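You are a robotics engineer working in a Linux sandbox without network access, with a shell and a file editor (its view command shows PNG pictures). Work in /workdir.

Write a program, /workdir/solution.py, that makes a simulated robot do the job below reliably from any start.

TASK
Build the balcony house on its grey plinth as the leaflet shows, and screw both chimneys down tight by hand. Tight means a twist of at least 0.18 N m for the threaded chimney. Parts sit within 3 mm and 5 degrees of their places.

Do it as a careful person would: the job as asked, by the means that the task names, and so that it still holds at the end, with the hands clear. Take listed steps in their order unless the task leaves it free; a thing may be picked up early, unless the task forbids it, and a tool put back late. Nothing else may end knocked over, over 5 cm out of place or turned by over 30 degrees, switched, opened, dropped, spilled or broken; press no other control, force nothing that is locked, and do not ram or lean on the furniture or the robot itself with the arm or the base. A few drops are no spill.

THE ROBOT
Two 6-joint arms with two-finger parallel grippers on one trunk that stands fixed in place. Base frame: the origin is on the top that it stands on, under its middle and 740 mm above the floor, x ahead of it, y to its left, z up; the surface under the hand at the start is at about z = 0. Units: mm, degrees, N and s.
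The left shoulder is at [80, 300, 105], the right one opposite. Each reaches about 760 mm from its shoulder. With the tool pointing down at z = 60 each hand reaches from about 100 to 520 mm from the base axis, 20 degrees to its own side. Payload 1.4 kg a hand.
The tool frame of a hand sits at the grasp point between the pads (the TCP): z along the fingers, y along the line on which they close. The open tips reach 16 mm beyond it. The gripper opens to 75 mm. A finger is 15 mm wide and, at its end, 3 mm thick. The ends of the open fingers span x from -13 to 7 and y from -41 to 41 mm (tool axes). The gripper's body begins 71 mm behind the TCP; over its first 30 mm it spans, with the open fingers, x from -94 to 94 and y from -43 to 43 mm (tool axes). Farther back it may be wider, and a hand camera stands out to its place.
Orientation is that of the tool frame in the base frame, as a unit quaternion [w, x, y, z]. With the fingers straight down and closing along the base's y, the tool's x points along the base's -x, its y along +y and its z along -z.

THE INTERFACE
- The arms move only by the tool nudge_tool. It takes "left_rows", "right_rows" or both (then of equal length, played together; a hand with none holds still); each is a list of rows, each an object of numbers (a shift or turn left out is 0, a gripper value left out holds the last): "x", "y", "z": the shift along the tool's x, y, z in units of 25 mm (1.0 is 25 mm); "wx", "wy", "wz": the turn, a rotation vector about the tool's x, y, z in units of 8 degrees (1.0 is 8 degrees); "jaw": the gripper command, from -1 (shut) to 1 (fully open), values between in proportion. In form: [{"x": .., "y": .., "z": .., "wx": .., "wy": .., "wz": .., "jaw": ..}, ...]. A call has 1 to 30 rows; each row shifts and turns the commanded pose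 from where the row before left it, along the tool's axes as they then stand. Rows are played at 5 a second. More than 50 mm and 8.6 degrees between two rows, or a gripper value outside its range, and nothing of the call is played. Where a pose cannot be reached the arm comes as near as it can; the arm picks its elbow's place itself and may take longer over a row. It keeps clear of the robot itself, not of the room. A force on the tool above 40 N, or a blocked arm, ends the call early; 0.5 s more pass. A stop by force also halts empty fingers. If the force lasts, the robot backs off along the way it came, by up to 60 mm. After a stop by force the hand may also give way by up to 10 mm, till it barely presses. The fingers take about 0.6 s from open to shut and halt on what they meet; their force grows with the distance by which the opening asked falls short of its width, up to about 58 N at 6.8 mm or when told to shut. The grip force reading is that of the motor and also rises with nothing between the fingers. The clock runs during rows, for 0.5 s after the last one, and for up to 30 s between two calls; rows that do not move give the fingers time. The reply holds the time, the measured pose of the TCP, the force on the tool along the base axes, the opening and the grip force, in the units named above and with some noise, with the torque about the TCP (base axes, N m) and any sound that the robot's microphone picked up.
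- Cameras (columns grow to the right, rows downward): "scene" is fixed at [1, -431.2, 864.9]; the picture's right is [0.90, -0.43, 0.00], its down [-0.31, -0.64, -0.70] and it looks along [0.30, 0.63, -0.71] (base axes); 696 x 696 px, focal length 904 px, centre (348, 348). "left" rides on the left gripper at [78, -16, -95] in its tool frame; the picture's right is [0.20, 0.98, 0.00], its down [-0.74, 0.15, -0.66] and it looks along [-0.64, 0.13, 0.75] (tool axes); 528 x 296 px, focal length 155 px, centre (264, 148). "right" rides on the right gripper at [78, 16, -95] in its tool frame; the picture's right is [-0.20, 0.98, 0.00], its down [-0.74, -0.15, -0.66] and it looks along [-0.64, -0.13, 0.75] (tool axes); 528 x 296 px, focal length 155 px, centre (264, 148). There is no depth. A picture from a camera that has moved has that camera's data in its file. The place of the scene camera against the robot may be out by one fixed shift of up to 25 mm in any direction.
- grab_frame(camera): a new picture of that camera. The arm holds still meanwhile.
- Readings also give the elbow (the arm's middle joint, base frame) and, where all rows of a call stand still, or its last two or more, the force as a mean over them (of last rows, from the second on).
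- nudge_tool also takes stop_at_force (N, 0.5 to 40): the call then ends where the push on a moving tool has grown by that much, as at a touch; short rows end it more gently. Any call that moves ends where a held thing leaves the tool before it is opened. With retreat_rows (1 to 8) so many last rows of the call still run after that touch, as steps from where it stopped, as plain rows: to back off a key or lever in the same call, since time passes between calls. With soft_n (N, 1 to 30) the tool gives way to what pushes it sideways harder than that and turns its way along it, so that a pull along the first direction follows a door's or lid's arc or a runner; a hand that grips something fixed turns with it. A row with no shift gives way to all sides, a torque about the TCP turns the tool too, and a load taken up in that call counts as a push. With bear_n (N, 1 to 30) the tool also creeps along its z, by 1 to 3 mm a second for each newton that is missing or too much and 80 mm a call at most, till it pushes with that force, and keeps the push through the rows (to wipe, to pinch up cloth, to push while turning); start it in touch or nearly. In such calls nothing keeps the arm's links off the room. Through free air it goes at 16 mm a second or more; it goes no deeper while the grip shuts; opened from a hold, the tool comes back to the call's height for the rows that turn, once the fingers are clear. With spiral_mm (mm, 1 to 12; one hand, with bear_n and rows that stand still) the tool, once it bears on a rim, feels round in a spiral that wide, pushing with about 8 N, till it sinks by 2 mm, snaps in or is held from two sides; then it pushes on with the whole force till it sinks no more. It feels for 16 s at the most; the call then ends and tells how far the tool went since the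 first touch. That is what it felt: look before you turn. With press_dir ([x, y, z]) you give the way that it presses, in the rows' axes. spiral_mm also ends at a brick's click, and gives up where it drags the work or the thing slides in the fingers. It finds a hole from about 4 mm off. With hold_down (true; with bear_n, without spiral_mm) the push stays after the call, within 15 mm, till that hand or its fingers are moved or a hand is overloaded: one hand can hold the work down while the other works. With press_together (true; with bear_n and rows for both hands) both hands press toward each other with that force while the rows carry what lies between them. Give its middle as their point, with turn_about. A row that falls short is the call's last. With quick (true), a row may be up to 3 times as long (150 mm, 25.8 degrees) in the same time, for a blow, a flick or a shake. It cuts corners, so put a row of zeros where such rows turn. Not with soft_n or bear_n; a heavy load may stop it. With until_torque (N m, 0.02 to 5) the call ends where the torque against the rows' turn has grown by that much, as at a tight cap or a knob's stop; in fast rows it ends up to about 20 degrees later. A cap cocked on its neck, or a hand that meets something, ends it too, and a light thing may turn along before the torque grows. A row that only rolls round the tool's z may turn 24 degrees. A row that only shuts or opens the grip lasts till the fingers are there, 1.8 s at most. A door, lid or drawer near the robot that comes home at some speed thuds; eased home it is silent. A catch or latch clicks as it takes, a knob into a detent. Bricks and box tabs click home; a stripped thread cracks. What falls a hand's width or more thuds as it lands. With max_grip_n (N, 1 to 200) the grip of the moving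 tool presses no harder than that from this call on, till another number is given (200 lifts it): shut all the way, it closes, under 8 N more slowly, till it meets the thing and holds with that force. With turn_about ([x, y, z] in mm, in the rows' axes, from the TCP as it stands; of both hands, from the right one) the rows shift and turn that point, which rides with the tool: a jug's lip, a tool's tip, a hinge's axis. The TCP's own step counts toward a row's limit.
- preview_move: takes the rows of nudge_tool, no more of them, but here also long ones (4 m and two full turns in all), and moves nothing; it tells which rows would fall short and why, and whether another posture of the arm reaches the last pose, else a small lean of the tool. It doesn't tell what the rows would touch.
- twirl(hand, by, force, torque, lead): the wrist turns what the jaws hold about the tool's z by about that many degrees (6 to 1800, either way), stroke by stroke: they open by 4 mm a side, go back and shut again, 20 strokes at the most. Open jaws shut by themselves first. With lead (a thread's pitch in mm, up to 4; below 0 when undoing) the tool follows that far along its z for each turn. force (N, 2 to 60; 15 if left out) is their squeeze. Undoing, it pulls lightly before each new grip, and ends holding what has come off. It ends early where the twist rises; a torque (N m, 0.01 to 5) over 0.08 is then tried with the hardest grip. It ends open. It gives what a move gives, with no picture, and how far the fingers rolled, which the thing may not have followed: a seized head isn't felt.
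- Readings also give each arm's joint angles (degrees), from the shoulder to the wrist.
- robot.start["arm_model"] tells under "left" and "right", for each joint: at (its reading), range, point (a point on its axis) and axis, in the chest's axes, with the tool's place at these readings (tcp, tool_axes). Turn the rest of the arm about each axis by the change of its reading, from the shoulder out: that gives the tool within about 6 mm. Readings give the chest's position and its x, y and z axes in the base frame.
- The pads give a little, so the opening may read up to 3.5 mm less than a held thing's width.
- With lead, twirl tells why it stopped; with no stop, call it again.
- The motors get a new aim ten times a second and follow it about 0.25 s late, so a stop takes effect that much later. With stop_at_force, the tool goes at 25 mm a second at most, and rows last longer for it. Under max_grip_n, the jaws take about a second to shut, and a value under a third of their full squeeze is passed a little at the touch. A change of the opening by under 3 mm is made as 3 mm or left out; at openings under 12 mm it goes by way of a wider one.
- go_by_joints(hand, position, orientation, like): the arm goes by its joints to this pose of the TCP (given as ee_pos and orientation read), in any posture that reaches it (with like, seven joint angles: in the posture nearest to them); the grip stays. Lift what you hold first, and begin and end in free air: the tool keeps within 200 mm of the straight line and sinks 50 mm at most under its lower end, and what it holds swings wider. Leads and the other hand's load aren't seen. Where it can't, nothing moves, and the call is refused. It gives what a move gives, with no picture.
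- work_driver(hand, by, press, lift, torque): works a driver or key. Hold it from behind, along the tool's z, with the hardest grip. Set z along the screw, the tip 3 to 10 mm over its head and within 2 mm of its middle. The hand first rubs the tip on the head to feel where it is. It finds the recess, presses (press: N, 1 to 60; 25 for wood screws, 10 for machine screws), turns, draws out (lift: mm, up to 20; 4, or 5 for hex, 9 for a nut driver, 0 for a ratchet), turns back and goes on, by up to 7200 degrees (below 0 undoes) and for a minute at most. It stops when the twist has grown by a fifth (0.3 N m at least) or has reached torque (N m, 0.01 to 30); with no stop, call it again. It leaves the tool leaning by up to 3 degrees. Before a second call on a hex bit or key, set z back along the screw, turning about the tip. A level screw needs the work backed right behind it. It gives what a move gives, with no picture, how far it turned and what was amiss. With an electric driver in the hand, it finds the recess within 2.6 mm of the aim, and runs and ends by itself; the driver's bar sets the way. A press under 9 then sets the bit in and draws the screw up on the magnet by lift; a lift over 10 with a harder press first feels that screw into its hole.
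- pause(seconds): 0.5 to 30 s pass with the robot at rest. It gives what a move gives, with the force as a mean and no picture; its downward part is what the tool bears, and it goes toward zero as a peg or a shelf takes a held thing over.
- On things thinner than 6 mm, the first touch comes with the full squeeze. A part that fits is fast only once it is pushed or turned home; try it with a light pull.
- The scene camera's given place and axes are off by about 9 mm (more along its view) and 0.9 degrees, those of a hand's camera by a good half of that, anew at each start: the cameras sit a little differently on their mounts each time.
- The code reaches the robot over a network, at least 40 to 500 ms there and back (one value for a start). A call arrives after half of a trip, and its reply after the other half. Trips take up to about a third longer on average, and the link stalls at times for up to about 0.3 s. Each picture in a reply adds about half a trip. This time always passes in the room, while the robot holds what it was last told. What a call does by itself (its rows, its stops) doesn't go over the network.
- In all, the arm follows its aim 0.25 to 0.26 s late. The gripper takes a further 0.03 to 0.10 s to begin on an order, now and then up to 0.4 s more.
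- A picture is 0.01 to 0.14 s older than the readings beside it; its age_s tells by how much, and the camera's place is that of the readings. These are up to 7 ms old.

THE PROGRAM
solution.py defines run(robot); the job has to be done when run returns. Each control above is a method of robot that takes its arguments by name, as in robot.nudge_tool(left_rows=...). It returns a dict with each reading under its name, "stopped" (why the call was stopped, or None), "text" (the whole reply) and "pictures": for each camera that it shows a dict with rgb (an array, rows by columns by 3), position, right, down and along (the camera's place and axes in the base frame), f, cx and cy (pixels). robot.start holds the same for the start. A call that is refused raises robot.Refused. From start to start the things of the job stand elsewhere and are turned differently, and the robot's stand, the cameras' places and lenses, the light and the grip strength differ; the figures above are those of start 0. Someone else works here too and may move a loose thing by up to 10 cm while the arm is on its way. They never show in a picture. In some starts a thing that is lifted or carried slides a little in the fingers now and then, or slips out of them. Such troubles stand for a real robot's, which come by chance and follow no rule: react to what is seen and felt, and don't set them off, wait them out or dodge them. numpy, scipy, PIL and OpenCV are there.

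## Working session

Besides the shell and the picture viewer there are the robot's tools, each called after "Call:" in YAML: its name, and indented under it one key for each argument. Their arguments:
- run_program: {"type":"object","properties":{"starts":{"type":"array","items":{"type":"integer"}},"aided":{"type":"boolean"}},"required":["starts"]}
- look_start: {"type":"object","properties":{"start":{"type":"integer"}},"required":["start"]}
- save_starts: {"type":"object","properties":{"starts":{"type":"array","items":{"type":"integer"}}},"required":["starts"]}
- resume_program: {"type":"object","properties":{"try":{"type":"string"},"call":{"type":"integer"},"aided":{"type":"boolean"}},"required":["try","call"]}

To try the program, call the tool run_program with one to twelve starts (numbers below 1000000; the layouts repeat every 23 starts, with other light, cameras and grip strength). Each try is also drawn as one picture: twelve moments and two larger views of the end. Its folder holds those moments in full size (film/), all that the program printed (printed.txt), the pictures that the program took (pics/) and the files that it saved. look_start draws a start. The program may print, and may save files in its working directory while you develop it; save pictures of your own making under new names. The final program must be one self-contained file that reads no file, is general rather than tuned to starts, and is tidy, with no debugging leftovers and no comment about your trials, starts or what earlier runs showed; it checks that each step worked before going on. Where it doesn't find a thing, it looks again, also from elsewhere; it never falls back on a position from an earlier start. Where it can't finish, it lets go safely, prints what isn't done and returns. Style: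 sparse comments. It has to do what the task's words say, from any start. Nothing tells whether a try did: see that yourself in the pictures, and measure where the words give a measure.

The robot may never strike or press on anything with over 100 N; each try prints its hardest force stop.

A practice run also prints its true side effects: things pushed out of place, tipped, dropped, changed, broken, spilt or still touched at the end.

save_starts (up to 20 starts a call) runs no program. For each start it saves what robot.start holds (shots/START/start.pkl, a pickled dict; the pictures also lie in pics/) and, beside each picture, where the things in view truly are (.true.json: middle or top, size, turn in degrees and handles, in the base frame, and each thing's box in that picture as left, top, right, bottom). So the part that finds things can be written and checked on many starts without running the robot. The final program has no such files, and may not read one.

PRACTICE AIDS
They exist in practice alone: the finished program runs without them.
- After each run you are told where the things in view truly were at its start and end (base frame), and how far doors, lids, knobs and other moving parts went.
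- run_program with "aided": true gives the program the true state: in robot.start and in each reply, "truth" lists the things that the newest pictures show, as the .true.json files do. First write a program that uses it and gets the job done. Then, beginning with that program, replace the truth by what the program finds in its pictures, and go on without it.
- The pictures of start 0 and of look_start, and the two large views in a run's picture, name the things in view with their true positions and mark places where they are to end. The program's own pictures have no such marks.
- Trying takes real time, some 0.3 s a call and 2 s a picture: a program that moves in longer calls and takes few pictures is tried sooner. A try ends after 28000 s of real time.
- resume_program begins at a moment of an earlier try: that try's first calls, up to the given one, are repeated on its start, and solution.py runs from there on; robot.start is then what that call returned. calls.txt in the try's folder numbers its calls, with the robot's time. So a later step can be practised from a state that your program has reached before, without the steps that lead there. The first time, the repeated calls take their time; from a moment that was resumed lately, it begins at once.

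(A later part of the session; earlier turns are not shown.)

```bash
cd /workdir && cat src/find.py src/parts.py
```

```text
from see import *

# ---------------------------------------------------------------- finding things

STOCK = {"plinth": 1, "roof": 1, "floor": 1, "door": 1, "shutter": 2, "door rack": 1, "peg rack": 1,
         "leaflet": 2, "upper storey": 1, "ground storey": 1, "handrail": 1, "baluster": 4, "chimney": 2}
FIXTURES = ("door rack", "peg rack", "leaflet")
SYMMETRY = {"roof": 2, "handrail": 2, "door": 2, "shutter": 2, "door rack": 2, "peg rack": 2,
            "chimney": 8, "baluster": 24}
LOOKALIKES = [("ground storey", "upper storey"), ("door rack", "peg rack")]
PANELS = ("door", "shutter")
FACING_ROBOT = rz(-90)
RACK_FLOOR = 6.0
SIDES_DOWN = [rx(90), ry(90), rx(-90), ry(-90), rx(180)]
TOPPLED = {"ground storey": SIDES_DOWN, "upper storey": SIDES_DOWN, "door": SIDES_DOWN[:2],
           "shutter": SIDES_DOWN[:2], "floor": [rx(188.4), rx(90)], "baluster": [rx(90)],
           "roof": [rx(221.5), rx(180), ry(90)], "handrail": [rx(90)], "chimney": [rx(85.2), rx(180)]}


def twins(name):
    """The turns that leave a part looking the same."""
    return rz(np.linspace(0, 360, SYMMETRY.get(name, 1), endpoint=False))


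def bottom(name, poses):
    return (poses[..., 2, :3] @ SHAPES[name].corners.T).min(-1) + poses[..., 2, 3]


def on_table(name, poses):
    return raised(poses, -bottom(name, poses))


@functools.cache
def rests(name):
    """Poses in which a part may lie at the origin, the upright one first."""
    return on_table(name, np.array([np.eye(4), *TOPPLED.get(name, [])]))


def tipping(a, b):
    """The least turn from one direction to another, as a rotation vector."""
    return unit(np.cross(a, b)) * np.degrees(np.arccos(np.clip((a * b).sum(-1, keepdims=True), -1, 1)))


def turned_about(point, v):
    return shift(point) @ untwist(np.concatenate([0 * v, v], -1)) @ shift(-point)


class Part(Node):
    """A thing of the kit. Its base is the height that it rests at, or None if it is propped up."""

    def __init__(self, name, T, base=0.0):
        super().__init__(T, shape=SHAPES[name])
        self.name, self.base = name, base

    @property
    def racked(self):
        return self.base == RACK_FLOOR

    @property
    def upset(self):
        return bool(self.base is None or self.world[2, 2] < 0.9)

    def level(self, base):
        """The nearest pose in which the part would rest at that height."""
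        T, ups = self.world, (rests(self.name)[:, None] @ twins(self.name))[..., 2, :3].reshape(-1, 3)
        T = T @ turned_about(self.shape.middle, tipping(ups[(ups @ T[2, :3]).argmax()], T[2, :3]))
        return raised(on_table(self.name, T), base)

    def off(self, T):
        return norm(apply(T, self.shape.corners) - apply(self.world, self.shape.corners)).max()

    def find_base(self):
        bases = (RACK_FLOOR, 0.0) if self.name in PANELS and self.world[2, 2] > 0.9 else (0.0,)
        self.base = next((base for base in bases if self.off(self.level(base)) < 3), None)

    def loosen(self, slide, swivel, rise=0.25, tilt=0.15):
        """Sets the spread round the present pose, given along and across the table."""
        R = self.world[:3, :3] ** 2
        self.put(self.T, np.sqrt(np.square([(slide, slide, rise), (tilt, tilt, swivel)]) @ R).ravel())

    def ground(self, slide, swivel):
        """As loosen, round the pose in which the part rests."""
        if self.base is None:
            return self.loosen(slide, swivel, slide, swivel)
        self.loosen(slide, swivel)
        self.prior = self.level(self.base)

    def depth_in(self, other):
        """How deep the middles of this part's solids lie in another's."""
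        p = apply(inv(other.world) @ self.world, (self.shape.low + self.shape.high) / 2)[:, None]
        return np.minimum(p - other.shape.low, other.shape.high - p).min(2).max()


def sightings(view, name, known):
    """Places on the table where a picture shows a part's paint that nothing known explains."""
    shape = SHAPES[name]
    paint, step, height = shape.paint[0], max(3.0, shape.radius / 16), 16 if name == "plinth" else shape.middle[2]
    grid = lattice(np.arange(-60, 720, step), np.arange(-860, 860, step), [height])[:, :, 0]
    uv = view.project(grid)
    mass = lookup(view.paint_maps[paint], uv) / np.float32(255) * view.within(uv)
    mass[(mass < 0.4) | (norm(grid - view.eye) > min(0.15 * shape.radius, 3.2) * view.f)] = 0
    if name.endswith("rack"):
        mass *= np.any([norm(grid - k.middle) < 130 for k in known if k.name in PANELS], 0)
    hit = cast(view.eye, unit(grid[mass > 0] - view.eye), [*known, *view.robot_bodies])[1]
    mass[mass > 0] *= ~np.isin(hit, (paint, ROBOT, PAPER, STEEL))
    size = 0.3 * shape.radius / step
    peak = cv2.GaussianBlur(mass, (0, 0), size) - 0.8 * cv2.GaussianBlur(mass, (0, 0), 3 * size)
    i, j = np.nonzero((peak == cv2.dilate(peak, np.ones((int(2 * size) * 2 + 1,) * 2))) & (peak > 0.08))
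    return [(peak[i[k], j[k]], grid[i[k], j[k]], view) for k in np.argsort(-peak[i, j])[:7]]


def gathered(seen, radius):
    """Joins sightings of the same place: spots with their views, the likeliest first."""
    while seen:
        peaks, spots = (np.array([s[k] for s in seen]) for k in (0, 1))
        near = norm(spots[:, None] - spots) < radius
        group = near[(near @ peaks ** 2).argmax()]
        yield sorted((s[1:] for s, inside in zip(seen, group) if inside),
                     key=lambda s: norm(s[0] - s[1].eye) / s[1].f + 9 * (not best_views([s[1]], s[0], 1, 30)))
        seen = [s for s, inside in zip(seen, group) if not inside]


def guesses(matcher, name, spot, known):
    """The poses round a spot that suit one picture best."""
    shape, view, base = SHAPES[name], matcher.view, RACK_FLOOR * (name in PANELS)
    pixels = shape.radius * view.f / norm(spot - view.eye)
    blurs = (5.0, 2.4, 1.6) if pixels > 70 else (2.4, 1.6, 1.0) if pixels > 15 else (1.6, 1.0, 1.0)
    starts, swivel = raised(rz(np.arange(0, 360 / SYMMETRY.get(name, 1), 22.5)), base), 7
    starts = shift((spot - apply_all(starts, shape.middle[None])[:, 0]) * (1, 1, 0)) @ starts
    if name == "leaflet":
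        offsets = lattice((-40, 10, 60), (-90, -30, 30, 90), [-spot[2]]).reshape(-1, 3)
        starts, swivel = shift(spot + offsets) @ FACING_ROBOT, 2.5
    found = []
    for T in starts:
        part = Part(name, T, base)
        part.loosen(min(2 + shape.radius / 7, 22), swivel)
        found.append((matcher.search([part], part, part.spread, known, blurs, 400), part))
    found.sort(key=lambda f: -f[0])
    return [part for score, part in found[:3] if score > max(0.2, 0.75 * found[0][0])]


def rate(part, outlines, views, others):
    """Tells from 0 to 1 how well a part suits the pictures; None if they hardly show it."""
    edges, amount = agreement(outlines, part)
    if amount < 3 + part.shape.radius / 5:
        return None
    colour = colour_agreement(views, part, [k for k in others if k is not part])
    part.dbg = edges, colour, amount  # DEV
    return edges * min(1.0, 0.15 + colour)


def judge(part, views, known, slack=1.0):
    others = [k for k in known if k is not part]
    part.loosen(6, 6, *((6, 6) if part.base is None else (0.25 * slack ** 2, 0.15 * slack)))
    merit = rate(part, align(views, [part], [part], others), views, others)
    return 0.0 if merit is None or any(part.depth_in(k) > 3.5 for k in others) else merit


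def best_views(views, point, count, rim=3):
    views = [v for v in views if v.within(v.project(point), rim)
             and cast(v.eye, unit([point - v.eye]), v.robot_bodies)[0][0] > norm(point - v.eye)]
    return sorted(views, key=lambda v: norm(point - v.eye) / v.f)[:count]


def lacking(name, known):
    return STOCK[name] - sum(part.name == name for part in known)


def least_merit(name):
    return 0.3 if name == "leaflet" else 0.5


def best_reading(part, views, others, slack=1.0):
    """Tries a part as its lookalike and turned round; gives the merit and the best of them."""
    names = next((group for group in LOOKALIKES if part.name in group), [part.name])
    turns = [np.eye(4), rx(180)][:1 + part.upset]
    if part.name not in (*SYMMETRY, "leaflet"):
        turns += [T @ rz(180) for T in turns]
    middle, rated = part.shape.middle, []
    for name, half_turn in itertools.product(names, turns):
        option = Part(name, part.T @ shift(middle) @ half_turn @ shift(-middle), part.base)
        merit = judge(option, views, others, slack)
        amount = sum(Outline(view, option, others).weight.sum() for view in views) if len(turns) > 1 else 1
        rated.append((merit * amount ** 0.5, merit, option))
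    log("reading", part.name, [np.round(r[:2], 2) for r in rated], level=2)  # DEV
    return max(rated, key=lambda r: r[0])[1:]


def hunt(names, views, known, slack=1.0):
    """Adds to the known parts the upright ones of these kinds that one view shows and others bear out."""
    seen = {name: [] for name in names if lacking(name, known)}
    for view, name in itertools.product(views, seen):
        seen[name] += sightings(view, name, known)
    for name, shape in ((name, SHAPES[name]) for name in seen):
        for group in itertools.islice(gathered(seen[name], 8 + shape.radius / 2), lacking(name, known) + 3):
            for spot, view in group[:2 * bool(lacking(name, known))]:
                matcher, some = Matcher(view, shape.paint[0]), list(dict.fromkeys([view] + best_views(views, spot, 5)))
                rated = [(judge(part, some[:3], known, slack), part) for part in guesses(matcher, name, spot, known)]
                merit, part = max(rated, key=lambda r: r[0], default=(0, None))
                if merit > 0.6 * least_merit(name):
                    merit, part = best_reading(part, some, known, slack)
                log("hunt", name, spot, len(group), merit, level=2)  # DEV
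                if merit > least_merit(name) and lacking(part.name, known):
                    known.append(part)
                    break


def review(known, views):
    """Takes the best reading of each part, and drops what the views don't bear out."""
    rated = [best_reading(part, best_views(views, part.middle, 7), [k for k in known if k is not part])
             for part in known]
    known.clear()
    for merit, part in sorted(rated, key=lambda r: -r[0]):
        if merit > 0.8 * least_merit(part.name) and lacking(part.name, known):
            known.append(part)


# ---------------------------------------------------------------- finding a fallen part, however it lies

SKETCH_POINTS = 72


@functools.cache
def sketches(name):
    """A part's edges as seen from all round: the directions, and for each the points, tangents, weights and inner sides."""
    part, k = Part(name, shift(300 * UP)), np.arange(140)
    cameras = shift(part.middle) @ rz(137.5 * k) @ ry(np.degrees(np.arccos(1 - (k + 0.5) / 70))) @ shift(-330 * UP)
    picture, rows = dict(rgb=np.zeros((200, 200, 3)), f=2200 / part.shape.radius ** 0.5, cx=100, cy=100), []
    for camera in cameras:
        o = Outline(View(picture, Node(camera)), part)
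        some = np.resize(np.argsort(-o.weight * RANDOM.uniform(0.3, 1, len(o.weight))), SKETCH_POINTS)
        rows.append(np.c_[o.points, o.along, o.weight, o.inward][some].T)
    return -cameras[:, :3, 2], np.float32(rows)


class Clues:
    """What one picture shows of a missing part round a point: edges, and paint that nothing known explains."""

    def __init__(self, view, name, point, known):
        self.view, self.name, self.scale = view, name, view.f / norm(point - view.eye)
        uv = lattice(*(np.arange(1.5, n, 3) for n in view.size)).swapaxes(0, 1)
        depth, hit = (cv2.resize(np.float32(a).reshape(uv.shape[:2]), view.size, interpolation=cv2.INTER_NEAREST)
                      for a in cast(view.eye, view.rays(uv.reshape(-1, 2)), [*known, *view.robot_bodies])[:2])
        areas = [view.paint_maps[paint] / np.float32(255) * cv2.erode(np.float32(~np.isin(hit, (paint, ROBOT, PAPER))), None)
                 for paint in dict.fromkeys(SHAPES[name].paint) if paint != DARK]
        self.area, self.depth = sum(areas), depth
        self.field = cv2.merge([view.grain, *(cv2.Sobel(areas[0], -1, *d, scale=0.4) for d in ((1, 0), (0, 1)))])

    def votes(self, points):
        uv = self.view.project(points)
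        shown = self.view.within(uv) & (norm(points - self.view.eye) < lookup(self.depth, uv, cv2.INTER_NEAREST) + 5)
        return np.array([lookup(self.area, uv) * shown, shown])

    def scores(self, poses, blur, count):
        """For each pose, the sums of edges met, of paint met and of edges in sight."""
        view, blur, out = self.view, max(1.0, blur * self.scale), []
        field = cv2.GaussianBlur(self.field, (0, 0), blur) * blur
        directions, drawings = sketches(self.name)
        middle = np.float32(SHAPES[self.name].middle)[:, None]
        for C in np.array_split(np.float32(inv(view.node.world) @ poses), len(poses) // 1500 + 1):
            drawing = drawings[((inv(C)[:, :3, 3] - middle.T) @ directions.T).argmax(1), :, :count]
            p, t = C[:, :3, :3] @ drawing[:, :3] + C[:, :3, 3:], C[:, :3, :3] @ drawing[:, 3:6]
            inner = 0.65 * p + 0.35 * (C[:, :3, :3] @ middle + C[:, :3, 3:])
            x, within = (c[:, :2] / np.maximum(c[:, 2:], 1) for c in (p, inner))
            uv, within = (c.swapaxes(1, 2) * np.float32(view.f) + np.float32(view.centre) for c in (x, within))
            du, dv = (t[:, :2] - x * t[:, 2:]).swapaxes(0, 1)
            found, length = lookup(field, uv), du * du + dv * dv + 1e-6
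            edges = ((found[..., 0] * (dv * dv - du * du) - 2 * found[..., 1] * du * dv) / length
                     + (found[..., 3] * du - found[..., 2] * dv) * drawing[:, 7] / np.sqrt(length))
            shown = view.within(uv) & (np.sqrt((p * p).sum(1)) < lookup(self.depth, uv, cv2.INTER_NEAREST) + 5)
            weight = drawing[:, 6] * shown / drawing[:, 6].sum(1, keepdims=True)
            out.append([(weight * value).sum(1) for value in (edges, lookup(self.area, within), 1)])
        return np.concatenate(out, 1)


def scatter(name, point, clues, known, count):
    """Random poses lying on whatever is under them, most of them where the pictures show stray paint."""
    shape, cell = SHAPES[name], 4.0
    span = np.arange(-280, 281, cell)
    grid, above = lattice(span, span, [0])[:, :, 0] + point * (1, 1, 0), point + 9000 * UP
    rays = unit(grid - above)
    relief = (above[2] + rays[..., 2] * cast(above, rays.reshape(-1, 3), known)[0].reshape(len(span), -1)).clip(0)
    odds = 0
    for height in {round(h / 8) * 8 for h in apply_all(rests(name), shape.middle[None])[:, 0, 2]}:
        paint, shown = sum(clue.votes(grid + (relief + height)[..., None] * UP) for clue in clues)
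        odds = np.maximum(odds, paint / (shown + 1))
    odds = (odds ** 3 * np.exp(-(norm(grid - point) / 200) ** 2)).ravel() + 1e-9
    spots = grid.reshape(-1, 3)[RANDOM.choice(len(odds), count, p=odds / odds.sum())]
    spots += RANDOM.normal(size=(count, 3)) * (1, 1, 0) * (2 + shape.radius / 8)
    tilts = RANDOM.normal(size=(count, 3)) * RANDOM.choice((0, 0, 0, 10, 25, 70), (count, 1))
    poses = rz(RANDOM.uniform(0, 360, count)) @ RANDOM.choice(rests(name), count) @ turned_about(shape.middle, tilts)
    poses = on_table(name, shift(spots - apply_all(poses, shape.middle[None])[:, 0]) @ poses)
    lift = np.zeros(count)
    for corner in sketches(name)[1][::3, :3, 0]:
        p = poses[:, :3, :3] @ corner + poses[:, :3, 3]
        i, j = np.rint((p - grid[0, 0])[:, :2].T / cell).astype(int).clip(0, len(span) - 1)
        lift = np.maximum(lift, relief[i, j] - p[:, 2])
    return raised(poses, lift * (np.arange(count) % 4 > 0))


def locate(name, point, views, known, guess=None):
    """The pose round a point that suits all the pictures best: its merit and the part."""
    shape, clues = SHAPES[name], [Clues(view, name, point, known) for view in views]

    def score(poses, blur, count):
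        edges, paint, shown = sum(clue.scores(poses.reshape(-1, 4, 4), blur, count) for clue in clues)
        return (edges / (shown + 1) * (0.25 + paint / (shown + 0.5))).reshape(poses.shape[:-2])

    poses, size = scatter(name, point, clues, known, 30000), 1.5 + shape.radius / 9
    scores = score(poses, size, 30)
    for keep, tries, share in ((250, 24, 1), (120, 30, 0.85), (60, 50, 0.7), (30, 70, 0.5), (16, 90, 0.35), (10, 120, 0.25)):
        poses, blur = poses[np.argsort(-scores)[:keep]], share * size
        steps = RANDOM.normal(size=(2, keep, tries, 3)) * np.linspace(0, blur, tries)[:, None]
        poses = shift(steps[0]) @ poses[:, None] @ turned_about(shape.middle, steps[1] * 85 / shape.radius)
        scores = score(poses, blur, SKETCH_POINTS)
        poses, scores = poses[np.arange(keep), scores.argmax(1)], scores.max(1)
    rated = []
    for part in [Part(name, T, None) for T in poses[np.argsort(-scores)]] + [guess] * bool(guess):
        if part is guess or len(rated) < 3 and all(norm(part.middle - other.middle) > 4 for _, other in rated):
            near = best_views(views, part.middle, 7)
            merit, part = best_reading(part, near, known)
            rated.append((float(merit * min(1, len(near) / 3 + 0.1)), part))
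    log("locate", name, np.sort(scores)[::-3], [(round(m, 2), p.middle.round()) for m, p in rated], level=2)  # DEV
    return max(rated, key=lambda r: r[0])
def log(*a, level=1): pass  # DEV
def snap(*a): pass  # DEV
def record(*a): pass  # DEV
from solid import *

# ---------------------------------------------------------------- the kit and the robot's body

PEG_X = (-54, -18, 18, 54)


def storey(height, slots, half, frame, paint):
    solids = [box(WHITE, -70, 70, -10.5, 23.3, 0, height)]
    walls = [-70] + [x + k * half for x in slots for k in BOTH] + [70]
    solids += [box(WHITE, a, b, -20, -10.5, 0, height) for a, b in zip(walls[::2], walls[1::2])]
    for x in slots:
        solids.append(box(paint, x - half, x + half, -20, -10.5, 0, 4.7))
        solids += [box(paint, x + k * frame, x + k * (frame + 8), -23.3, -20, 0, height - 0.8)
                   for k in BOTH]
    return solids + [hole(45 * k, 0.3, z, 4.2) for k in BOTH for z in (0, height)]


def panel(paint, half, pane, sill):
    return [box(paint, -half, half, -4, 4, 0, 62.8)] + [
        patch(DARK, 1.3 * k, pane * k, y, sill, 57) for k in BOTH for y in (-4, 4)]


SOLIDS = {
    "plinth": [box(STONE, -84.7, 84.7, -59.7, 59.7, 0, 19.7)]
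    + [drum(STEEL, 45 * k, 28, 19.7, 212, 2.9) for k in BOTH]
    + [box(BLUE, 68 * k - 4.2, 68 * k + 4.2, -36.2, -27.8, 19.7, 90) for k in BOTH],
    "ground storey": storey(70, [0], 18.5, 15, BLUE)
    + [patch(RED, 23 * k, 70 * k, -20, 0, 20) for k in BOTH]
    + [patch(BLUE, 34.3 * k, 55.7 * k, -20, 30, 55) for k in BOTH],
    "door": panel(GREEN, 18, 11.8, 40.2),
    "floor": [box(BROWN, -78, 78, -27.5, 47.5, 0, 6.8), box(BROWN, -78, 78, -47.5, -27.5, 0, 17.8)]
    + [hole(45 * k, 22.5, z, 4.6) for k in BOTH for z in (0, 6.8)]
    + [hole(x, -37.5, 17.8, 4.8) for x in PEG_X],
    "upper storey": storey(72, [-30, 30], 14.5, 11, RED),
    "shutter": panel(YELLOW, 14, 8.9, 43),
    "baluster": [drum(BLUE, 0, 0, *d, sides=12) for d in (
        (0, 10, 3.8), (10, 13.5, 6.3), (13.5, 19, 4.4, 6.2), (19, 29.3, 6.2, 4.4),
        (29.3, 32, 6.3), (32, 39.4, 2.9))],
    "handrail": [box(RED, -70, 70, -8, 8, 0, 10.8)] + [hole(x, 0, z, 4) for x in PEG_X for z in (0, 10.8)],
    "roof": [beam(CLAY, -88, 88, [(-46, 0), (46, 0), (46, 5), (11, 21.5), (-11, 21.5), (-46, 5)]),
             box(CLAY, -88, 88, -11, 11, 20, 36)] + [hole(45 * k, 0, z, 4) for k in BOTH for z in (0, 36)],
    "chimney": [drum(WHITE, 0, 0, *d, sides=8) for d in (
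        (0, 24, 10.1), (24, 26.8, 12.1), (26.8, 30, 12.1, 5.8))] + [hole(0, 0, z, 5.4) for z in (0, 30)],
    "door rack": [box(WOOD, -85, 85, -15, 15, 0, 17.8)],
    "peg rack": [box(WOOD, -85, 85, -14, 14, 0, 15)]
    + [hole(x, 0, 15, 5) for x in (-63, -21, 21, 63)],
    "leaflet": [beam(PAPER, -210, 210, [(-96.5, 0), (-94, 0), (39, 264), (37, 265)]),
                box(PAPER, -210, 210, -90, 96.5, 0, 1.5)],
}
SHAPES = {name: Shape(solids) for name, solids in SOLIDS.items()}

# Sections of a finger from its tip back: z, least x, inner and outer y.
FINGER = np.array([(14.6, -4.4, 0, 2.75), (3.6, -16, 0.4, 4.8), (-11.8, -29.3, 0.95, 7.6),
                   (-51.2, -63.5, 3.4, 24.2), (-62, -100, 4.1, 26)])
FINGER_FACE = 5.8
# Capsules round the arm: frame, two ends, radius.
LIMBS = [(0, (0, 0, -85), (5, 0, -30), 45), (1, (0, -16, 0), (0, 16, 0), 40),
         (1, (0, 0, 40), (0, 0, 230), 35), (2, (0, -16, 0), (0, 16, 0), 40),
         (2, (-55, -16, 20), (-55, 16, 20), 36), (2, (-52, 0, 40), (0, 0, 250), 31),
         (3, (0, -12, 0), (0, 12, 0), 34), (3, (-70, 0, 72), (0, 0, 72), 34),
         (3, (-10, 0, 20), (-10, 0, 60), 34), (5, (0, 0, 0), (0, 0, 65), 30)]
MAST = [((-12, 0, 0), (-12, 0, 35), 66), ((-15, 0, 60), (-165, 0, 580), 36),
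        ((-155, 0, 600), (-145, 0, 740), 60)]


@functools.lru_cache(8)
def hand_shape(width, rim):
    half = width / 2
    solids = [box(ROBOT, -102, 8 + rim, -max(43, half + 26 + rim), max(43, half + 26 + rim), -130, -64 + rim)]
    for k in BOTH:
        rings = [np.array([(x - rim, a - rim, z), (FINGER_FACE + rim, a - rim, z),
                           (FINGER_FACE + rim, b + rim, z), (x - rim, b + rim, z)]) + (0, half, rim)
                 for z, x, a, b in FINGER]
        solids += [(ROBOT, a * (1, k, 1), b * (1, k, 1), "sharp") for a, b in zip(rings, rings[1:])]
    return Shape(solids)


LIMB_SHAPES = {k: Shape([limb(a, b, r + 3) for j, a, b, r in LIMBS if j == k]) for k in (0, 1, 2, 3, 5)}
LIMB_SHAPES[6] = Shape([box(ROBOT, -15, 100, -36, 36, -135, -104)])
MAST_BODY = Node(np.eye(4), shape=Shape([limb(*m) for m in MAST]))
```

```bash
cd /workdir && cat dev.py lg.sh off.py cfg.json; ls runs | tail -14
```

```text
import pickle, time, json, sys, io, traceback
cv2.setNumThreads(1)
np.set_printoptions(precision=2, suppress=True, linewidth=220, legacy='1.25')
sys.path.insert(0, '/workdir')
from vw import overlay, mont
NAME={'house plinth':'plinth','ground storey':'ground storey','upper storey':'upper storey','balcony floor':'floor','tiled roof':'roof','handrail':'handrail','baluster':'baluster','threaded chimney':'chimney','house door':'door','balcony shutter':'shutter'}
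import ctypes; TRIM = ctypes.CDLL(None).malloc_trim
class Proxy:
    def __init__(s, robot): s.r = robot; s.n = 0; s.start = robot.start; s.Refused = robot.Refused; s.clock = 0; s.truth = None
    def __getattr__(s, name):
        def call(**k):
            if os.path.exists('/workdir/STOP') or os.path.exists('STOP'): raise RuntimeError('stop file')
            TRIM(0)
            out = getattr(s.r, name)(**k); s.n += 1; s.clock = out.get('clock', s.clock); s.truth = out.get('truth', s.truth)
            if out.get('stopped'): log('STOPPED', out['stopped'])
            for line in out.get('text', '').splitlines():
                if not line.startswith(('clock', 'left_', 'right_', 'chest', 'stopped', 'stops so far')) and 'joints allow' not in line and name != 'grab_frame': log('HEARD', line[:200])
            return out
        return call
PROXY = None
def log(*a, level=1):
    a = [round(float(x), 2) if isinstance(x, (float, np.floating)) else np.array(x, float) if isinstance(x, tuple) else x for x in a]
    with open('log.txt', 'a') as f: print(f'[{PROXY.n} {PROXY.clock:.0f}s cpu{time.process_time():.0f}]' if level == 1 else '    ', *a, file=f)
def snap(tag, views, outlines=()):
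    mont([overlay(v, outlines, size=(520, 400)) for v in views], 3, f's_{PROXY.n:04d}_{tag.replace(" ", "")}.jpg')
class Saver(pickle.Pickler):
    def persistent_id(s, o):
        if isinstance(o, Proxy): return 'PROXY'
        if isinstance(o, type) and globals().get(o.__name__) is o: return o.__name__
        if isinstance(o, Shape):
            for k, v in SHAPES.items():
                if v is o: return 'shape:' + k
class Loader(pickle.Unpickler):
    def persistent_load(s, k): return SHAPES[k[6:]] if k.startswith('shape:') else globals()[k]
def save(o, name):
    with open(name, 'wb') as f: Saver(f).dump(o)
def checkpoint(job):
    job.dev_shots = None; save(job, f'ck_{PROXY.n}.pkl')
def versus_truth(job):
    out = []
    for p in job.parts:
        c = [t for t in PROXY.truth or [] if NAME.get(t['name']) == p.name]
        if c:
            t = min(c, key=lambda t: norm(p.middle - t['centre'])); d = p.middle - t['centre']
            out.append(f"{p.name[:3]} {d[0]:.0f},{d[1]:.0f},{d[2]:.0f}" + (f"/{wrap(heading(p.world[:, 0]) - t['yaw'], 360 / SYMMETRY.get(p.name, 1)):.0f}" if p.name != 'baluster' else ''))
    log('vs truth', ' | '.join(out))
def relative_truth(job, part, step):
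    tr = PROXY.truth or []
    pl = [t for t in tr if t['name'] == 'house plinth']; c = [t for t in tr if NAME.get(t['name']) == part.name]
    if pl and c:
        t = min(c, key=lambda t: norm(part.middle - t['centre'])); P = shift(np.subtract(pl[0]['centre'], (0, 0, 106))) @ rz(pl[0]['yaw'])
        seat = apply(inv(job.plinth.world) @ job.seat(step), part.shape.middle)
        log('   TRUE rel', apply(inv(P), t['centre']) - seat, wrap(t['yaw'] - pl[0]['yaw']), 'tilt', t.get('tilt'), 'est', apply(inv(job.plinth.world), part.middle) - seat, rotvec((inv(job.plinth.world) @ part.world)[:3, :3]) if part.name not in SYMMETRY else '', 'plinth', pl[0]['centre'], pl[0]['yaw'])
MOVES = []
def record(arm, n): MOVES.append((PROXY.n, arm.hand, n, getattr(arm, 'wanted', arm.q), arm.q, arm.aim, arm.sag, arm.force, arm.held.name if arm.held else None))
def keep_views(job, views):
    if len([f for f in os.listdir('.') if f.startswith('views_')]) < 8: save((job, views, PROXY.truth), f'views_{PROXY.n}.pkl')
def final_truth(job):
    seen = {}
    for p in ((0, -30, 110), (0, -30, 50), (0, 28, 200)):
        job.tour(job.builder(), [apply(job.plinth.world, p)], 330)
        for t in PROXY.truth or []: seen[t['name'], tuple(t['centre'])] = t
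    job.scene()
    for t in PROXY.truth or []: seen[t['name'], tuple(t['centre'])] = t
    pl = [t for t in seen.values() if t['name'] == 'house plinth'][0]
    P = shift(np.subtract(pl['centre'], (0, 0, 106))) @ rz(pl['yaw'])
    log('FINAL', ' | '.join(f"{NAME[t['name']][:3]} {np.round(apply(inv(P), t['centre']), 1)} {wrap(t['yaw'] - pl['yaw']):.0f} t{t.get('tilt')}" for t in seen.values() if t['name'] in NAME))
CFG = json.load(open('/workdir/cfg.json'))
START = os.getcwd().split('start')[-1]
LUCK = np.random.default_rng([CFG.get('seed', 0), int(START) if START.isdigit() else 0])
_haul, _advance = Job.haul, Job.advance
def haul(self, arm, tool):
    name = arm.held.name; self.dev_drops = getattr(self, 'dev_drops', [])
    if self.dev_drops.count(name) < CFG.get('inject', {}).get(START, []).count(name[:3]) and self.leg.final:
        self.dev_drops.append(name)
        path = self.low_route(arm, tool); k = min(len(path) - 2, int(len(path) * LUCK.uniform(0.4, 1.4)))
        arm.play(path[:k]); log('INJECT', name, k, len(path), arm.held.middle)
        arm.play(path[k:k + 2], arm.width + 12); arm.jaws(0)
        raise Setback('injected drop')
    _haul(self, arm, tool)
def advance(self, step):
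    if STEPS.index(step) >= CFG.get('steps', 99) or PROXY.clock > CFG.get('clock', 1e9): raise RuntimeError('enough')
    if CFG.get('noscrew') and START in CFG['noscrew'] and step in self.fitted: return self.tight.add(step)
    _advance(self, step)
Job.haul, Job.advance = haul, advance
def run(robot):
    global PROXY
    PROXY = Proxy(robot)
    try:
        if robot.start.get('clock', 1) > 0:
            f = open('/workdir/resume.txt').read().split(); PROXY.n = int(f[1])
            job = Loader(open(f'/workdir/runs/{f[0]}/ck_{f[1]}.pkl', 'rb')).load()
        else:
            job = Job(PROXY)
        job.build()
        if PROXY.truth and not job.undone(): final_truth(job)
        job.finish()
    except Exception: log(traceback.format_exc())
    pickle.dump(MOVES, open('moves.pkl', 'wb'))
#!/bin/bash
# lg.sh run from to [grep -v pattern]
grep -v '^     [a-z]' runs/$1/log.txt | tr -s ' ' | sed 's/ cpu[0-9]*//; s/array//g; s/ plinth \[.*//; s/\[ /[/g' | awk -v a=$2 -v b=$3 '{n=substr($1,2)+0; if (n>=a && n<=b) print}' | grep -v -E "${4:-zzzz}" | cut -c1-${W:-165}
"""offline access to saved state: exec the dev build"""
import os,sys; os.environ['OPENBLAS_NUM_THREADS']='1'
import re
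_src=''
for _m in 'kin solid parts see find arm plan watch job'.split():
    if os.path.exists(f'/workdir/src/{_m}.py'): exec(compile(re.sub(r'^from \w+ import \*$','',open(f'/workdir/src/{_m}.py').read(),flags=re.M),f'/workdir/src/{_m}.py','exec'))
exec(open('/workdir/dev.py').read())
def log(*a,level=1): print(*a)
def load(f): return Loader(open(f,'rb')).load()
def drawn(v,parts):
    im=v.rgb.copy(); rb=v.robot_bodies
    for b in list(parts)+rb:
        v.robot_bodies=rb if b in parts else []
        for uv in Outline(v,b,parts).pixels()[0].astype(int): im[uv[1],uv[0]]=(0,255,0) if b in parts else (255,0,255)
    v.robot_bodies=rb; return im
{"clock": 2700, "inject": {"19": ["gro", "shu", "bal", "chi"], "21": ["flo", "upp", "han", "roo"], "11": ["doo", "bal", "bal", "roo", "chi"], "18": ["gro", "upp", "shu", "han"], "22": ["flo", "shu", "bal", "han", "chi"]}, "noscrew": ["11", "18", "22", "21"]}017_start2
017_start4
018_start1
018_start11
018_start16
018_start18
018_start19
018_start21
018_start22
018_start3
018_start4
018_start5
018_start7
018_start8
```

```bash
cd /workdir && cat src/kin.py; sed -n 1,400p src/see.py | grep -n "^def \|^class \|    def " 
```

```text
import collections
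import contextlib
import functools
import itertools
import math

import cv2
import numpy as np
from scipy.sparse import coo_matrix
from scipy.sparse.csgraph import dijkstra
from scipy.spatial import cKDTree
from scipy.spatial.transform import Rotation

# ---------------------------------------------------------------- poses and arm kinematics

SIDE = {"left": 1.0, "right": -1.0}
BOTH = (-1, 1)
UP = np.array([0.0, 0.0, 1.0])
LOW = np.array([-148.0, -88.0, 2.0, -88.0, 2.0, -118.0])
HIGH = np.array([173.0, 118.0, 175.0, 88.0, 178.0, 118.0])
UPPER, FORE, FORE_BEND, WRIST = 264.0, 252.24, 13.76, 74.05
HAND = np.array([44.0, 0.0, 166.3])
RANDOM = np.random.default_rng(1)


def norm(v):
    return np.sqrt(np.square(v).sum(-1))


def unit(v):
    return np.asarray(v, float) / (norm(v)[..., None] + 1e-12)


def wrap(a, period=360.0):
    return (a + period / 2) % period - period / 2


def heading(v):
    return np.degrees(np.arctan2(v[..., 1], v[..., 0]))


def rot(v):
    return Rotation.from_rotvec(v.reshape(-1, 3), degrees=True).as_matrix().reshape(v.shape + (3,))


def rotvec(R):
    return Rotation.from_matrix(R).as_rotvec(degrees=True)


def turn(axis, degrees):
    a = np.radians(degrees)
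    i, j = (axis + 1) % 3, (axis + 2) % 3
    T = np.zeros(np.shape(a) + (4, 4))
    T[..., axis, axis] = T[..., 3, 3] = 1
    T[..., i, i] = T[..., j, j] = np.cos(a)
    T[..., j, i], T[..., i, j] = np.sin(a), -np.sin(a)
    return T


rx, ry, rz = (functools.partial(turn, axis) for axis in range(3))


def shift(p):
    T = np.zeros(np.shape(p)[:-1] + (4, 4)) + np.eye(4)
    T[..., :3, 3] = p
    return T


def raised(T, height):
    return shift(np.multiply.outer(height, UP)) @ T


def inv(T):
    out = np.zeros_like(T)
    out[..., :3, :3] = np.swapaxes(T[..., :3, :3], -1, -2)
    out[..., :3, 3:] = -out[..., :3, :3] @ T[..., :3, 3:]
    out[..., 3, 3] = 1
    return out


def apply(T, P):
    return np.asarray(P, float) @ T[:3, :3].T + T[:3, 3]


def apply_all(T, P):
    return P @ np.swapaxes(T[..., :3, :3], -1, -2) + T[..., None, :3, 3]


def twist(T):
    return np.concatenate([T[..., :3, 3], rotvec(T[..., :3, :3])], -1)


def untwist(x):
    T = shift(x[..., :3])
    T[..., :3, :3] = rot(x[..., 3:])
    return T


def apart(A, B):
    """Distance and angle between poses."""
    x = twist(inv(A) @ B)
    return norm(x[..., :3]), norm(x[..., 3:])


def straight(A, B, step):
    distance, angle = apart(A, B)
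    share = np.linspace(0, 1, int(max(distance / step, angle / min(step, 7))) + 2)
    return A @ untwist(share[:, None] * twist(inv(A) @ B))


def foot(hand):
    return np.array([60.0, 300 * SIDE[hand], 0.0])


def frames(hand, q):
    """The frames behind the six joints, and the tool's."""
    s, q = SIDE[hand], np.moveaxis(q, -1, 0)
    A = shift(foot(hand) + 105 * UP) @ rz(-s * q[0])
    B = A @ shift((20, 0, 0)) @ ry(q[1])
    C = B @ shift(UPPER * UP) @ ry(q[2] - FORE_BEND)
    D = C @ shift(FORE * UP) @ ry(q[3] + FORE_BEND)
    E = D @ shift(WRIST * UP) @ rx(-s * (q[4] - 90))
    F = E @ rz(-s * q[5])
    return A, B, C, D, E, F, F @ shift(HAND)


def fk(hand, q):
    return frames(hand, q)[-1]


def ik(hand, T):
    """Joint angles for tool poses; where one is out of reach the elbow comes out straight."""
    s = SIDE[hand]
    w = T[..., :3, 3] - T[..., :3, :3] @ HAND - foot(hand) - 105 * UP
    R = rz(-heading(w)) @ T
    pitch = np.arctan2(R[..., 0, 2], R[..., 2, 2]) % (2 * np.pi)
    swing = -np.degrees(np.arcsin(R[..., 1, 2].clip(-1, 1)))
    roll = heading((rx(-swing) @ ry(-np.degrees(pitch)) @ R)[..., 0])
    r = norm(w[..., :2]) - 20 - WRIST * np.sin(pitch)
    z = w[..., 2] - WRIST * np.cos(pitch)
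    bend = np.arccos(((r * r + z * z - UPPER ** 2 - FORE ** 2) / (2 * UPPER * FORE)).clip(-1, 1))
    q1 = np.degrees(np.arctan2(r, z) - np.arctan2(FORE * np.sin(bend), UPPER + FORE * np.cos(bend)))
    q2 = np.degrees(bend) + FORE_BEND
    return np.stack([-s * heading(w), q1, q2, np.degrees(pitch) - q1 - q2, 90 - s * swing, -s * roll], -1)


def gravity_moments(hand, q):
    """The moments of the arm's weight about its joints, in N m."""
    _, B, C, D, E, F, _ = frames(hand, q)
    b, c, d, e = (X[..., :3, 3] for X in (B, C, D, E))
    f = e + 70 * F[..., :3, 2]
    masses = [(1.5, (b + c) / 2), (1.0, (c + d) / 2), (0.85, (d + 3 * e) / 4), (0.7, f)]
    moments = np.zeros(np.shape(q))
    for k, pivot in enumerate((b, c, d, e)):
        axis = B[..., :3, 1] if k < 3 else -SIDE[hand] * D[..., :3, 0]
        lever = sum(m * (p - pivot) for m, p in masses[k:]) * 0.00981
        moments[..., k + 1] = lever[..., 0] * axis[..., 1] - lever[..., 1] * axis[..., 0]
    return moments
21:def camera_pose(picture):
28:def lookup(image, uv, how=cv2.INTER_LINEAR):
36:def lattice(*ranges):
40:def log_colour(rgb):
44:class View:
45:    def __init__(self, picture, node, robot_bodies=(), grey=None):
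52:    def eye(self):
57:    def image(self):
62:    def grain(self):
71:    def paint_maps(self):
75:    def paints(self, rgb):
88:    def table_colours(self):
95:    def project(self, P):
99:    def rays(self, uv):
103:    def within(self, uv, rim=3):
107:def commonest_grey(colours):
114:class Outline:
117:    def __init__(self, view, body, others=(), gap=2.5):
141:        def differ(j, k, limit):
156:    def keep(self, mask):
160:    def pixels(self):
164:    def match(self, reach):
181:    def residual(self):
190:    def support(self):
195:def normal_equations(outlines, nodes, scale):
216:def align(views, bodies, nodes, others=(), reaches=(3.0, 2.0, 1.2), solve=np.linalg.solve):
233:def agreement(outlines, body=None, view=None):
240:def colour_agreement(views, body, others):
258:class Matcher:
261:    def __init__(self, view, paint=None):
268:    def search(self, bodies, node, spread, others=(), blurs=(3.5, 2.4, 1.6, 1.0), count=2000):
```

```bash
cd /workdir && cat src/see.py
```

```text
from parts import *

# ---------------------------------------------------------------- pictures and model fitting

OPPONENT = np.array([[1 / 3, 1 / 3, 1 / 3], [1.0, -1.0, 0.0], [-0.45, -0.45, 0.9]], np.float32)
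# Log colours against the table's: lightness and its spread, hue, saturation, its change with
# lightness, its spread, and the spread across the hue.
TONES = {NOTHING: (-0.1, 0.25, -55, 0.0, 0.0, 0.016, 0.02),
         WHITE: (0.3, 0.36, -56, 0.055, -0.08, 0.022, 0.02),
         STONE: (-0.2, 0.28, -53, 0.16, -0.06, 0.034, 0.02),
         BLUE: (-1.0, 0.55, 113, 0.42, -0.08, 0.17, 0.06),
         RED: (-0.8, 0.55, -29, 0.89, -0.22, 0.22, 0.045),
         BROWN: (-0.85, 0.3, -44, 0.6, -0.3, 0.1, 0.035),
         CLAY: (-0.4, 0.33, -40, 0.72, -0.22, 0.085, 0.03),
         GREEN: (-0.57, 0.5, -139, 0.27, -0.14, 0.085, 0.08),
         YELLOW: (-0.15, 0.45, -72, 0.55, -0.31, 0.11, 0.04),
         WOOD: (-0.27, 0.38, -57, 0.5, -0.12, 0.075, 0.028)}
SHADED = 0.3


def camera_pose(picture):
    u, _, v = np.linalg.svd(np.array([picture["right"], picture["down"], picture["along"]]).T)
    T = shift(picture["position"])
    T[:3, :3] = u @ v
    return T


def lookup(image, uv, how=cv2.INTER_LINEAR):
    flat = (uv.reshape(-1, 2) - 0.5).clip(-9, 9999)
    grid = np.zeros((len(flat) // 128 * 128 + 128, 2), np.float32)
    grid[:len(flat)] = flat
    out = cv2.remap(image, grid.reshape(-1, 128, 2), None, how, borderMode=cv2.BORDER_REPLICATE)
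    return out.reshape(len(grid), -1)[:len(flat)].reshape(uv.shape[:-1] + image.shape[2:])


def lattice(*ranges):
    return np.stack(np.meshgrid(*ranges, indexing="ij"), -1).astype(float)


def log_colour(rgb):
    return np.log(rgb + np.float32(8)) @ OPPONENT.T


class View:
    def __init__(self, picture, node, robot_bodies=(), grey=None):
        self.rgb, self.f = np.asarray(picture["rgb"]), picture["f"]
        self.centre = np.array([picture["cx"], picture["cy"]])
        self.size = np.array(self.rgb.shape[1::-1])
        self.node, self.robot_bodies, self.grey = node, list(robot_bodies), grey

    @property
    def eye(self):
        return self.node.world[:3, 3]

    @property
    @functools.lru_cache(3)
    def image(self):
        return cv2.GaussianBlur(cv2.transform(self.rgb.astype(np.float32), OPPONENT), (0, 0), 0.55)

    @property
    @functools.lru_cache(2)
    def grain(self):
        """The edges' strength and direction, the angle doubled."""
        gx, gy = (cv2.Sobel(self.image, -1, *d, scale=1 / 8) for d in ((1, 0), (0, 1)))
        xx, yy, xy = (cv2.transform(a, np.ones((1, 3))) for a in (gx * gx, gy * gy, gx * gy))
        k = 1 / (xx + yy + (0.06 * (self.image[..., 0] + 30)) ** 2)
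        return cv2.merge([(xx - yy) * k, 2 * xy * k])

    @property
    @functools.lru_cache(2)
    def paint_maps(self):
        return np.concatenate([(255 * self.paints(rows)).astype(np.uint8) for rows in
                               np.array_split(cv2.GaussianBlur(self.rgb, (0, 0), 0.7), 12)], 1)

    def paints(self, rgb):
        """How likely each paint is for these colours."""
        light, a, b = np.moveaxis(log_colour(rgb) - np.float32(self.grey), -1, 0).copy()
        odds = np.zeros((ROBOT + 1,) + light.shape, np.float32)
        for paint, (l0, dl, hue, s0, slope, ds, dh) in TONES.items():
            c, s = math.cos(math.radians(hue)), math.sin(math.radians(hue))
            miss = (((light - l0) / dl) ** 2 + ((c * a + s * b - s0 - slope * (light - l0)) / ds) ** 2
                    + ((c * b - s * a) / dh) ** 2)
            odds[paint] = (dl * ds * dh) ** -0.7 / np.square(np.square(1 + miss / 5))
        odds /= odds.sum(0) + 0.5
        odds[PAPER], odds[DARK] = odds[WHITE], light < -0.5
        return odds

    def table_colours(self):
        uv = lattice(*(np.arange(3, n, 7) for n in self.size)).reshape(-1, 2)
        rays = self.rays(uv)
        p = self.eye - rays * self.eye[2] / np.minimum(rays[:, 2:], -1e-3)
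        top = (abs(p[:, :2] - (290, 0)) < (240, 600)).all(1)
        return log_colour(lookup(self.rgb, uv[top][cast(self.eye, rays[top], self.robot_bodies)[3] < 0]))

    def project(self, P):
        c = apply(inv(self.node.world), P)
        return c[..., :2] / np.maximum(c[..., 2:], 1e-3) * self.f + self.centre

    def rays(self, uv):
        d = np.concatenate([(uv - self.centre) / self.f, np.ones(uv.shape[:-1] + (1,))], -1)
        return unit(d) @ self.node.world[:3, :3].T

    def within(self, uv, rim=3):
        return ((uv > rim) & (uv < self.size - rim)).all(-1)


def commonest_grey(colours):
    colours = colours[(norm(colours[:, 1:]) < 0.22) & (colours[:, 0] > 3.8)]
    some = colours[::len(colours) // 400 + 1] / (0.3, 0.02, 0.02)
    crowd = norm(some[:, None] - some) < 1
    return some[crowd[crowd.sum(1).argmax()]].mean(0) * (0.3, 0.02, 0.02)


class Outline:
    """Points on the edges of a body that one view can see."""

    def __init__(self, view, body, others=(), gap=2.5):
        self.view, self.body = view, body
        shape, W = body.shape, body.world
        eye = apply(inv(W), view.eye)
        front1, front2 = (((eye - shape.a) * n).sum(1) > 0 for n in (shape.n1, shape.n2))
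        edge = np.nonzero(np.where(shape.round, front1 != front2, front1 | front2))[0]
        a, b = shape.a[edge] - eye, shape.b[edge] - eye
        la, lb, length = norm(a), norm(b), norm(unit(a) - unit(b)) * view.f / gap
        count = np.ceil(length + 1e-6).astype(int)
        i = np.repeat(np.arange(len(edge)), count)
        s = (np.arange(len(i)) - (np.cumsum(count) - count)[i] + 0.5) / count[i]
        s = s * la[i] / (s * la[i] + (1 - s) * lb[i])
        self.points, self.along = shape.a[edge[i]] + (b - a)[i] * s[:, None], unit(b - a)[i]
        self.weight = (length / count)[i] * np.where(apply(W, self.points)[:, 2] < 1, SHADED, 1)
        self.inward = np.zeros(len(i))
        uv, n = self.pixels()
        shown = view.within(uv) & (length[i] > 0.08)
        self.keep(shown)
        rays = view.rays(uv[shown] + n[shown] * np.array([0, -0.2, 0.2, -1.9, 1.9])[:, None, None])
        bodies = list(dict.fromkeys([body, *others, *view.robot_bodies])) if shown.any() else []
        depth, paint, normal, which = cast(view.eye, rays.reshape(-1, 3), bodies)
        depth, paint, which = (x.reshape(5, len(self.points)) for x in (depth, paint, which))
        normal = normal.reshape(rays.shape)

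        def differ(j, k, limit):
            bent = ((normal[j] * normal[k]).sum(1) < limit) & (paint[j] != NOTHING)
            return (paint[j] != paint[k]) | bent

        reach = norm(self.points - eye)
        self.weight *= np.where(paint[1] != paint[2], 1.0, 0.5)
        self.weight *= np.where(differ(1, 3, -0.2) | differ(2, 4, -0.2), 0.3, 1.0)
        sharp = ~shape.round[edge[i][shown]]
        self.weight *= np.where((differ(1, 3, 0.5) | differ(2, 4, 0.5)) & sharp, 0.5, 1.0)
        main = (which == 0) & (paint == shape.paint[0])
        self.inward = 1.0 * main[2] - main[1]
        hidden = ((paint == ROBOT) & (which > 0) & (depth < reach + 3)).any(0)
        self.keep((depth[0] > reach - 0.2) & differ(1, 2, 0.85) & ~hidden)
        self.anchor = self.pixels()[0]

    def keep(self, mask):
        for name in ("points", "along", "weight", "inward"):
            setattr(self, name, getattr(self, name)[mask])

    def pixels(self):
        uv, ahead = self.view.project(apply(self.body.world, [self.points, self.points + 0.05 * self.along]))
        return uv, unit(ahead - uv)[:, ::-1] * (-1, 1)

    def match(self, reach):
        """Finds the picture's edge across each point, within about reach pixels."""
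        uv, n = self.pixels()
        s = np.arange(-math.ceil(2 * reach) - 3, math.ceil(2 * reach) + 4) * 0.5
        line = uv[:, None] + n[:, None] * s[:, None]
        side = 1.1 * (n[:, ::-1] * (1, -1))[:, None]
        taps = lookup(self.view.image, np.array([line - side, line, line + side]), cv2.INTER_CUBIC)
        mean = taps.mean(0)
        slope, skew = norm(mean[:, 2:] - mean[:, :-2]), norm(taps[2] - taps[0])[:, 2:-2] / 2.2
        left, mid, right = slope[:, :-2], slope[:, 1:-1], slope[:, 2:]
        force = (mid - skew - 1.0).clip(0) / (mean[:, 2:-2, 0].clip(0) + 30)
        force = force / (force + 0.045) * ((mid >= left) & (mid > right))
        best = (force * np.exp(-(s[2:-2] / reach) ** 2 * 0.7)).argmax(1)
        left, mid, right, self.force = (x[np.arange(len(uv)), best] for x in (left, mid, right, force))
        offset = s[2:-2][best] + (0.25 * (right - left) / (2 * mid - left - right + 1e-6)).clip(-0.3, 0.3)
        self.normal, self.target = n, uv + n * offset[:, None]

    def residual(self):
        P, C = apply(self.body.world, self.points), self.view.node.world
        c = (P - C[:3, 3]) @ C[:3, :3]
        z = np.maximum(c[:, 2:], 1.0)
        x = c[:, :2] / z
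        miss = ((x * self.view.f + self.view.centre - self.target) * self.normal).sum(1)
        pull = np.c_[self.normal, -(self.normal * x).sum(1)] * self.view.f / z @ C[:3, :3].T
        return miss, P, pull

    def support(self):
        miss = self.residual()[0]
        return (self.weight * (self.force / 0.45).clip(0, 1) * np.exp(-(miss / 0.8) ** 2)).sum()


def normal_equations(outlines, nodes, scale):
    H = np.diag(np.concatenate([node.spread for node in nodes]) ** -2.0)
    g = H @ twist(np.array([inv(node.prior) @ node.T for node in nodes])).ravel()
    for o in outlines:
        carriers = o.body.chain()
        moving = [k for k, node in enumerate(nodes) if (node in carriers) != (node in o.view.node.chain())]
        if not moving:
            continue
        miss, P, pull = o.residual()
        w = o.weight * o.force / (1 + (miss / scale) ** 2) ** 2 / (0.45 * scale + 0.2) ** 2
        J = []
        for k in moving:
            W = nodes[k].world
            along = pull @ W[:3, :3] * (1 if nodes[k] in carriers else -1)
            J += [along, np.radians(np.cross((P - W[:3, 3]) @ W[:3, :3], along))]
        J, columns = np.hstack(J), (6 * np.array(moving)[:, None] + np.arange(6)).ravel()
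        H[np.ix_(columns, columns)] += J.T @ (J * w[:, None])
        g[columns] += J.T @ (w * miss)
    return H, g


def align(views, bodies, nodes, others=(), reaches=(3.0, 2.0, 1.2), solve=np.linalg.solve):
    """Moves the nodes till the bodies' edges lie on those of the pictures."""
    others = [*bodies, *others]
    outlines = [Outline(v, b, others) for v in views for b in bodies]
    for reach in reaches:
        outlines = [o if abs(o.pixels()[0] - o.anchor).max() < 1.5 else Outline(o.view, o.body, others)
                    for o in outlines if len(o.points)]
        outlines = [o for o in outlines if len(o.points)]
        for o in outlines:
            o.match(reach)
        for scale in (1.1 * reach, 0.6 * reach):
            steps = untwist(-solve(*normal_equations(outlines, nodes, scale)).reshape(-1, 6))
            for node, step in zip(nodes, steps):
                node.T = node.T @ step
    return outlines


def agreement(outlines, body=None, view=None):
    """The share of the expected edges that is seen, and their amount."""
    mine = [o for o in outlines if body in (None, o.body) and view in (None, o.view)]
    total = sum(o.weight.sum() for o in mine)
    return sum(o.support() for o in mine) / (total + 1.0), total


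def colour_agreement(views, body, others):
    """The share of a body that shows its own paint, small patches counting for more."""
    seen, expected = np.zeros((2, ROBOT + 1))
    for view in views:
        uv = view.project(apply(body.world, body.shape.corners)).clip(0, view.size)
        low, high = uv.min(0), uv.max(0)
        uv = lattice(*np.linspace(low, high, 20).T).reshape(-1, 2)
        _, paint, _, which = cast(view.eye, view.rays(uv), [body, *others, *view.robot_bodies])
        uv, paint = uv[which == 0], paint[which == 0]
        area = np.prod(high - low) ** 0.75
        np.add.at(expected, paint, area)
        odds = view.paints(lookup(view.rgb, uv))[paint, np.arange(len(uv))]
        np.add.at(seen, paint, area * np.minimum(2 * odds, 1))
    weight = np.sqrt(expected)
    weight[STEEL] = 0
    return (seen / (expected + 1e-9)) @ weight / (weight.sum() + 1e-9)


class Matcher:
    """Scores many poses at once against a picture's edges and the borders of one paint."""

    def __init__(self, view, paint=None):
        self.view, self.field, self.blurred = view, view.grain, {}
        if paint is not None:
            area = view.paint_maps[paint].astype(np.float32) / 255
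            slopes = [cv2.Sobel(area, -1, *d, scale=0.4) for d in ((1, 0), (0, 1))]
            self.field = cv2.merge([view.grain, *slopes])

    def search(self, bodies, node, spread, others=(), blurs=(3.5, 2.4, 1.6, 1.0), count=2000):
        view = self.view
        outlines = [Outline(view, b, [*bodies, *others], gap=4) for b in bodies]
        P, n, w, inward = (np.concatenate(x) for x in zip(*[
            (apply(o.body.world, o.points), o.pixels()[1], o.weight, o.inward) for o in outlines]))
        if len(P) < 4:
            return 0.0
        some = np.argsort(-w * RANDOM.uniform(0.3, 1, len(w)))[:80 + 12 * len(bodies)]
        wanted = np.c_[n[:, 0] ** 2 - n[:, 1] ** 2, 2 * n.prod(1), n * inward[:, None]] * w[:, None]
        wanted = np.float32(wanted[some, :self.field.shape[2]] / (w[some].sum() + 1.5)).ravel()
        local = np.float32(np.c_[apply(inv(node.world), P[some]), np.ones(len(some))].T)
        lens = np.c_[np.eye(3, 2) * view.f, np.r_[view.centre - 0.5, 1], np.zeros(3)]
        lens = lens @ inv(view.node.world) @ node.world
        x, spread = np.zeros((1, 6)), np.array(spread, float)
        for level, blur in enumerate(blurs):
            if blur not in self.blurred:
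                self.blurred[blur] = cv2.GaussianBlur(self.field, (0, 0), blur)
            tries = count // 3 if level else count
            x = np.r_[x, x[np.arange(tries) % len(x)] + RANDOM.normal(size=(tries, 6)) * spread]
            c = (np.float32(lens @ untwist(x)).reshape(-1, 4) @ local).reshape(len(x), 3, -1)
            z = np.maximum(c[:, 2], 1)
            found = cv2.remap(self.blurred[blur], c[:, 0] / z, c[:, 1] / z, cv2.INTER_LINEAR)
            score = found.reshape(len(x), -1) @ wanted
            x, spread = x[np.argsort(-score)[:max(3, count // 80 >> level)]], spread * (0.5 if level else 0.3)
        node.T = node.T @ (inv(untwist(x[0])) if node in view.node.chain() else untwist(x[0]))
        return score.max()
```

```bash
cd /workdir && grep -n "SETBACK" runs/018_start8/log.txt | head -4; grep -n "LEG" runs/018_start8/log.txt | tail -3 | cut -c1-150
```

```text
593:[751 1027s cpu120] SETBACK the right arm was stopped on its way
596:[763 1053s cpu132] SETBACK the house is not to be seen in its place
602:[773 1101s cpu139] SETBACK the right arm was stopped on its way
609:[788 1149s cpu143] SETBACK the right arm was stopped on its way
644:[887 1434s cpu166] LEG chimney right [164.34 -19.54] pinch [ 0.  0. 20.] lean 49.0 [ 1.   30.18  0.    0.  ]
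649:[902 1482s cpu170] LEG chimney right [293.73  62.69] pinch [ 0.  0. 20.] lean 49.0 [ 1.  31.3  0.   0. ]
654:[918 1534s cpu174] LEG chimney right [252.84 -76.37] pinch [ 0.  0. 20.] lean 42.0 [ 2.   35.26  0.    0.  ]
```

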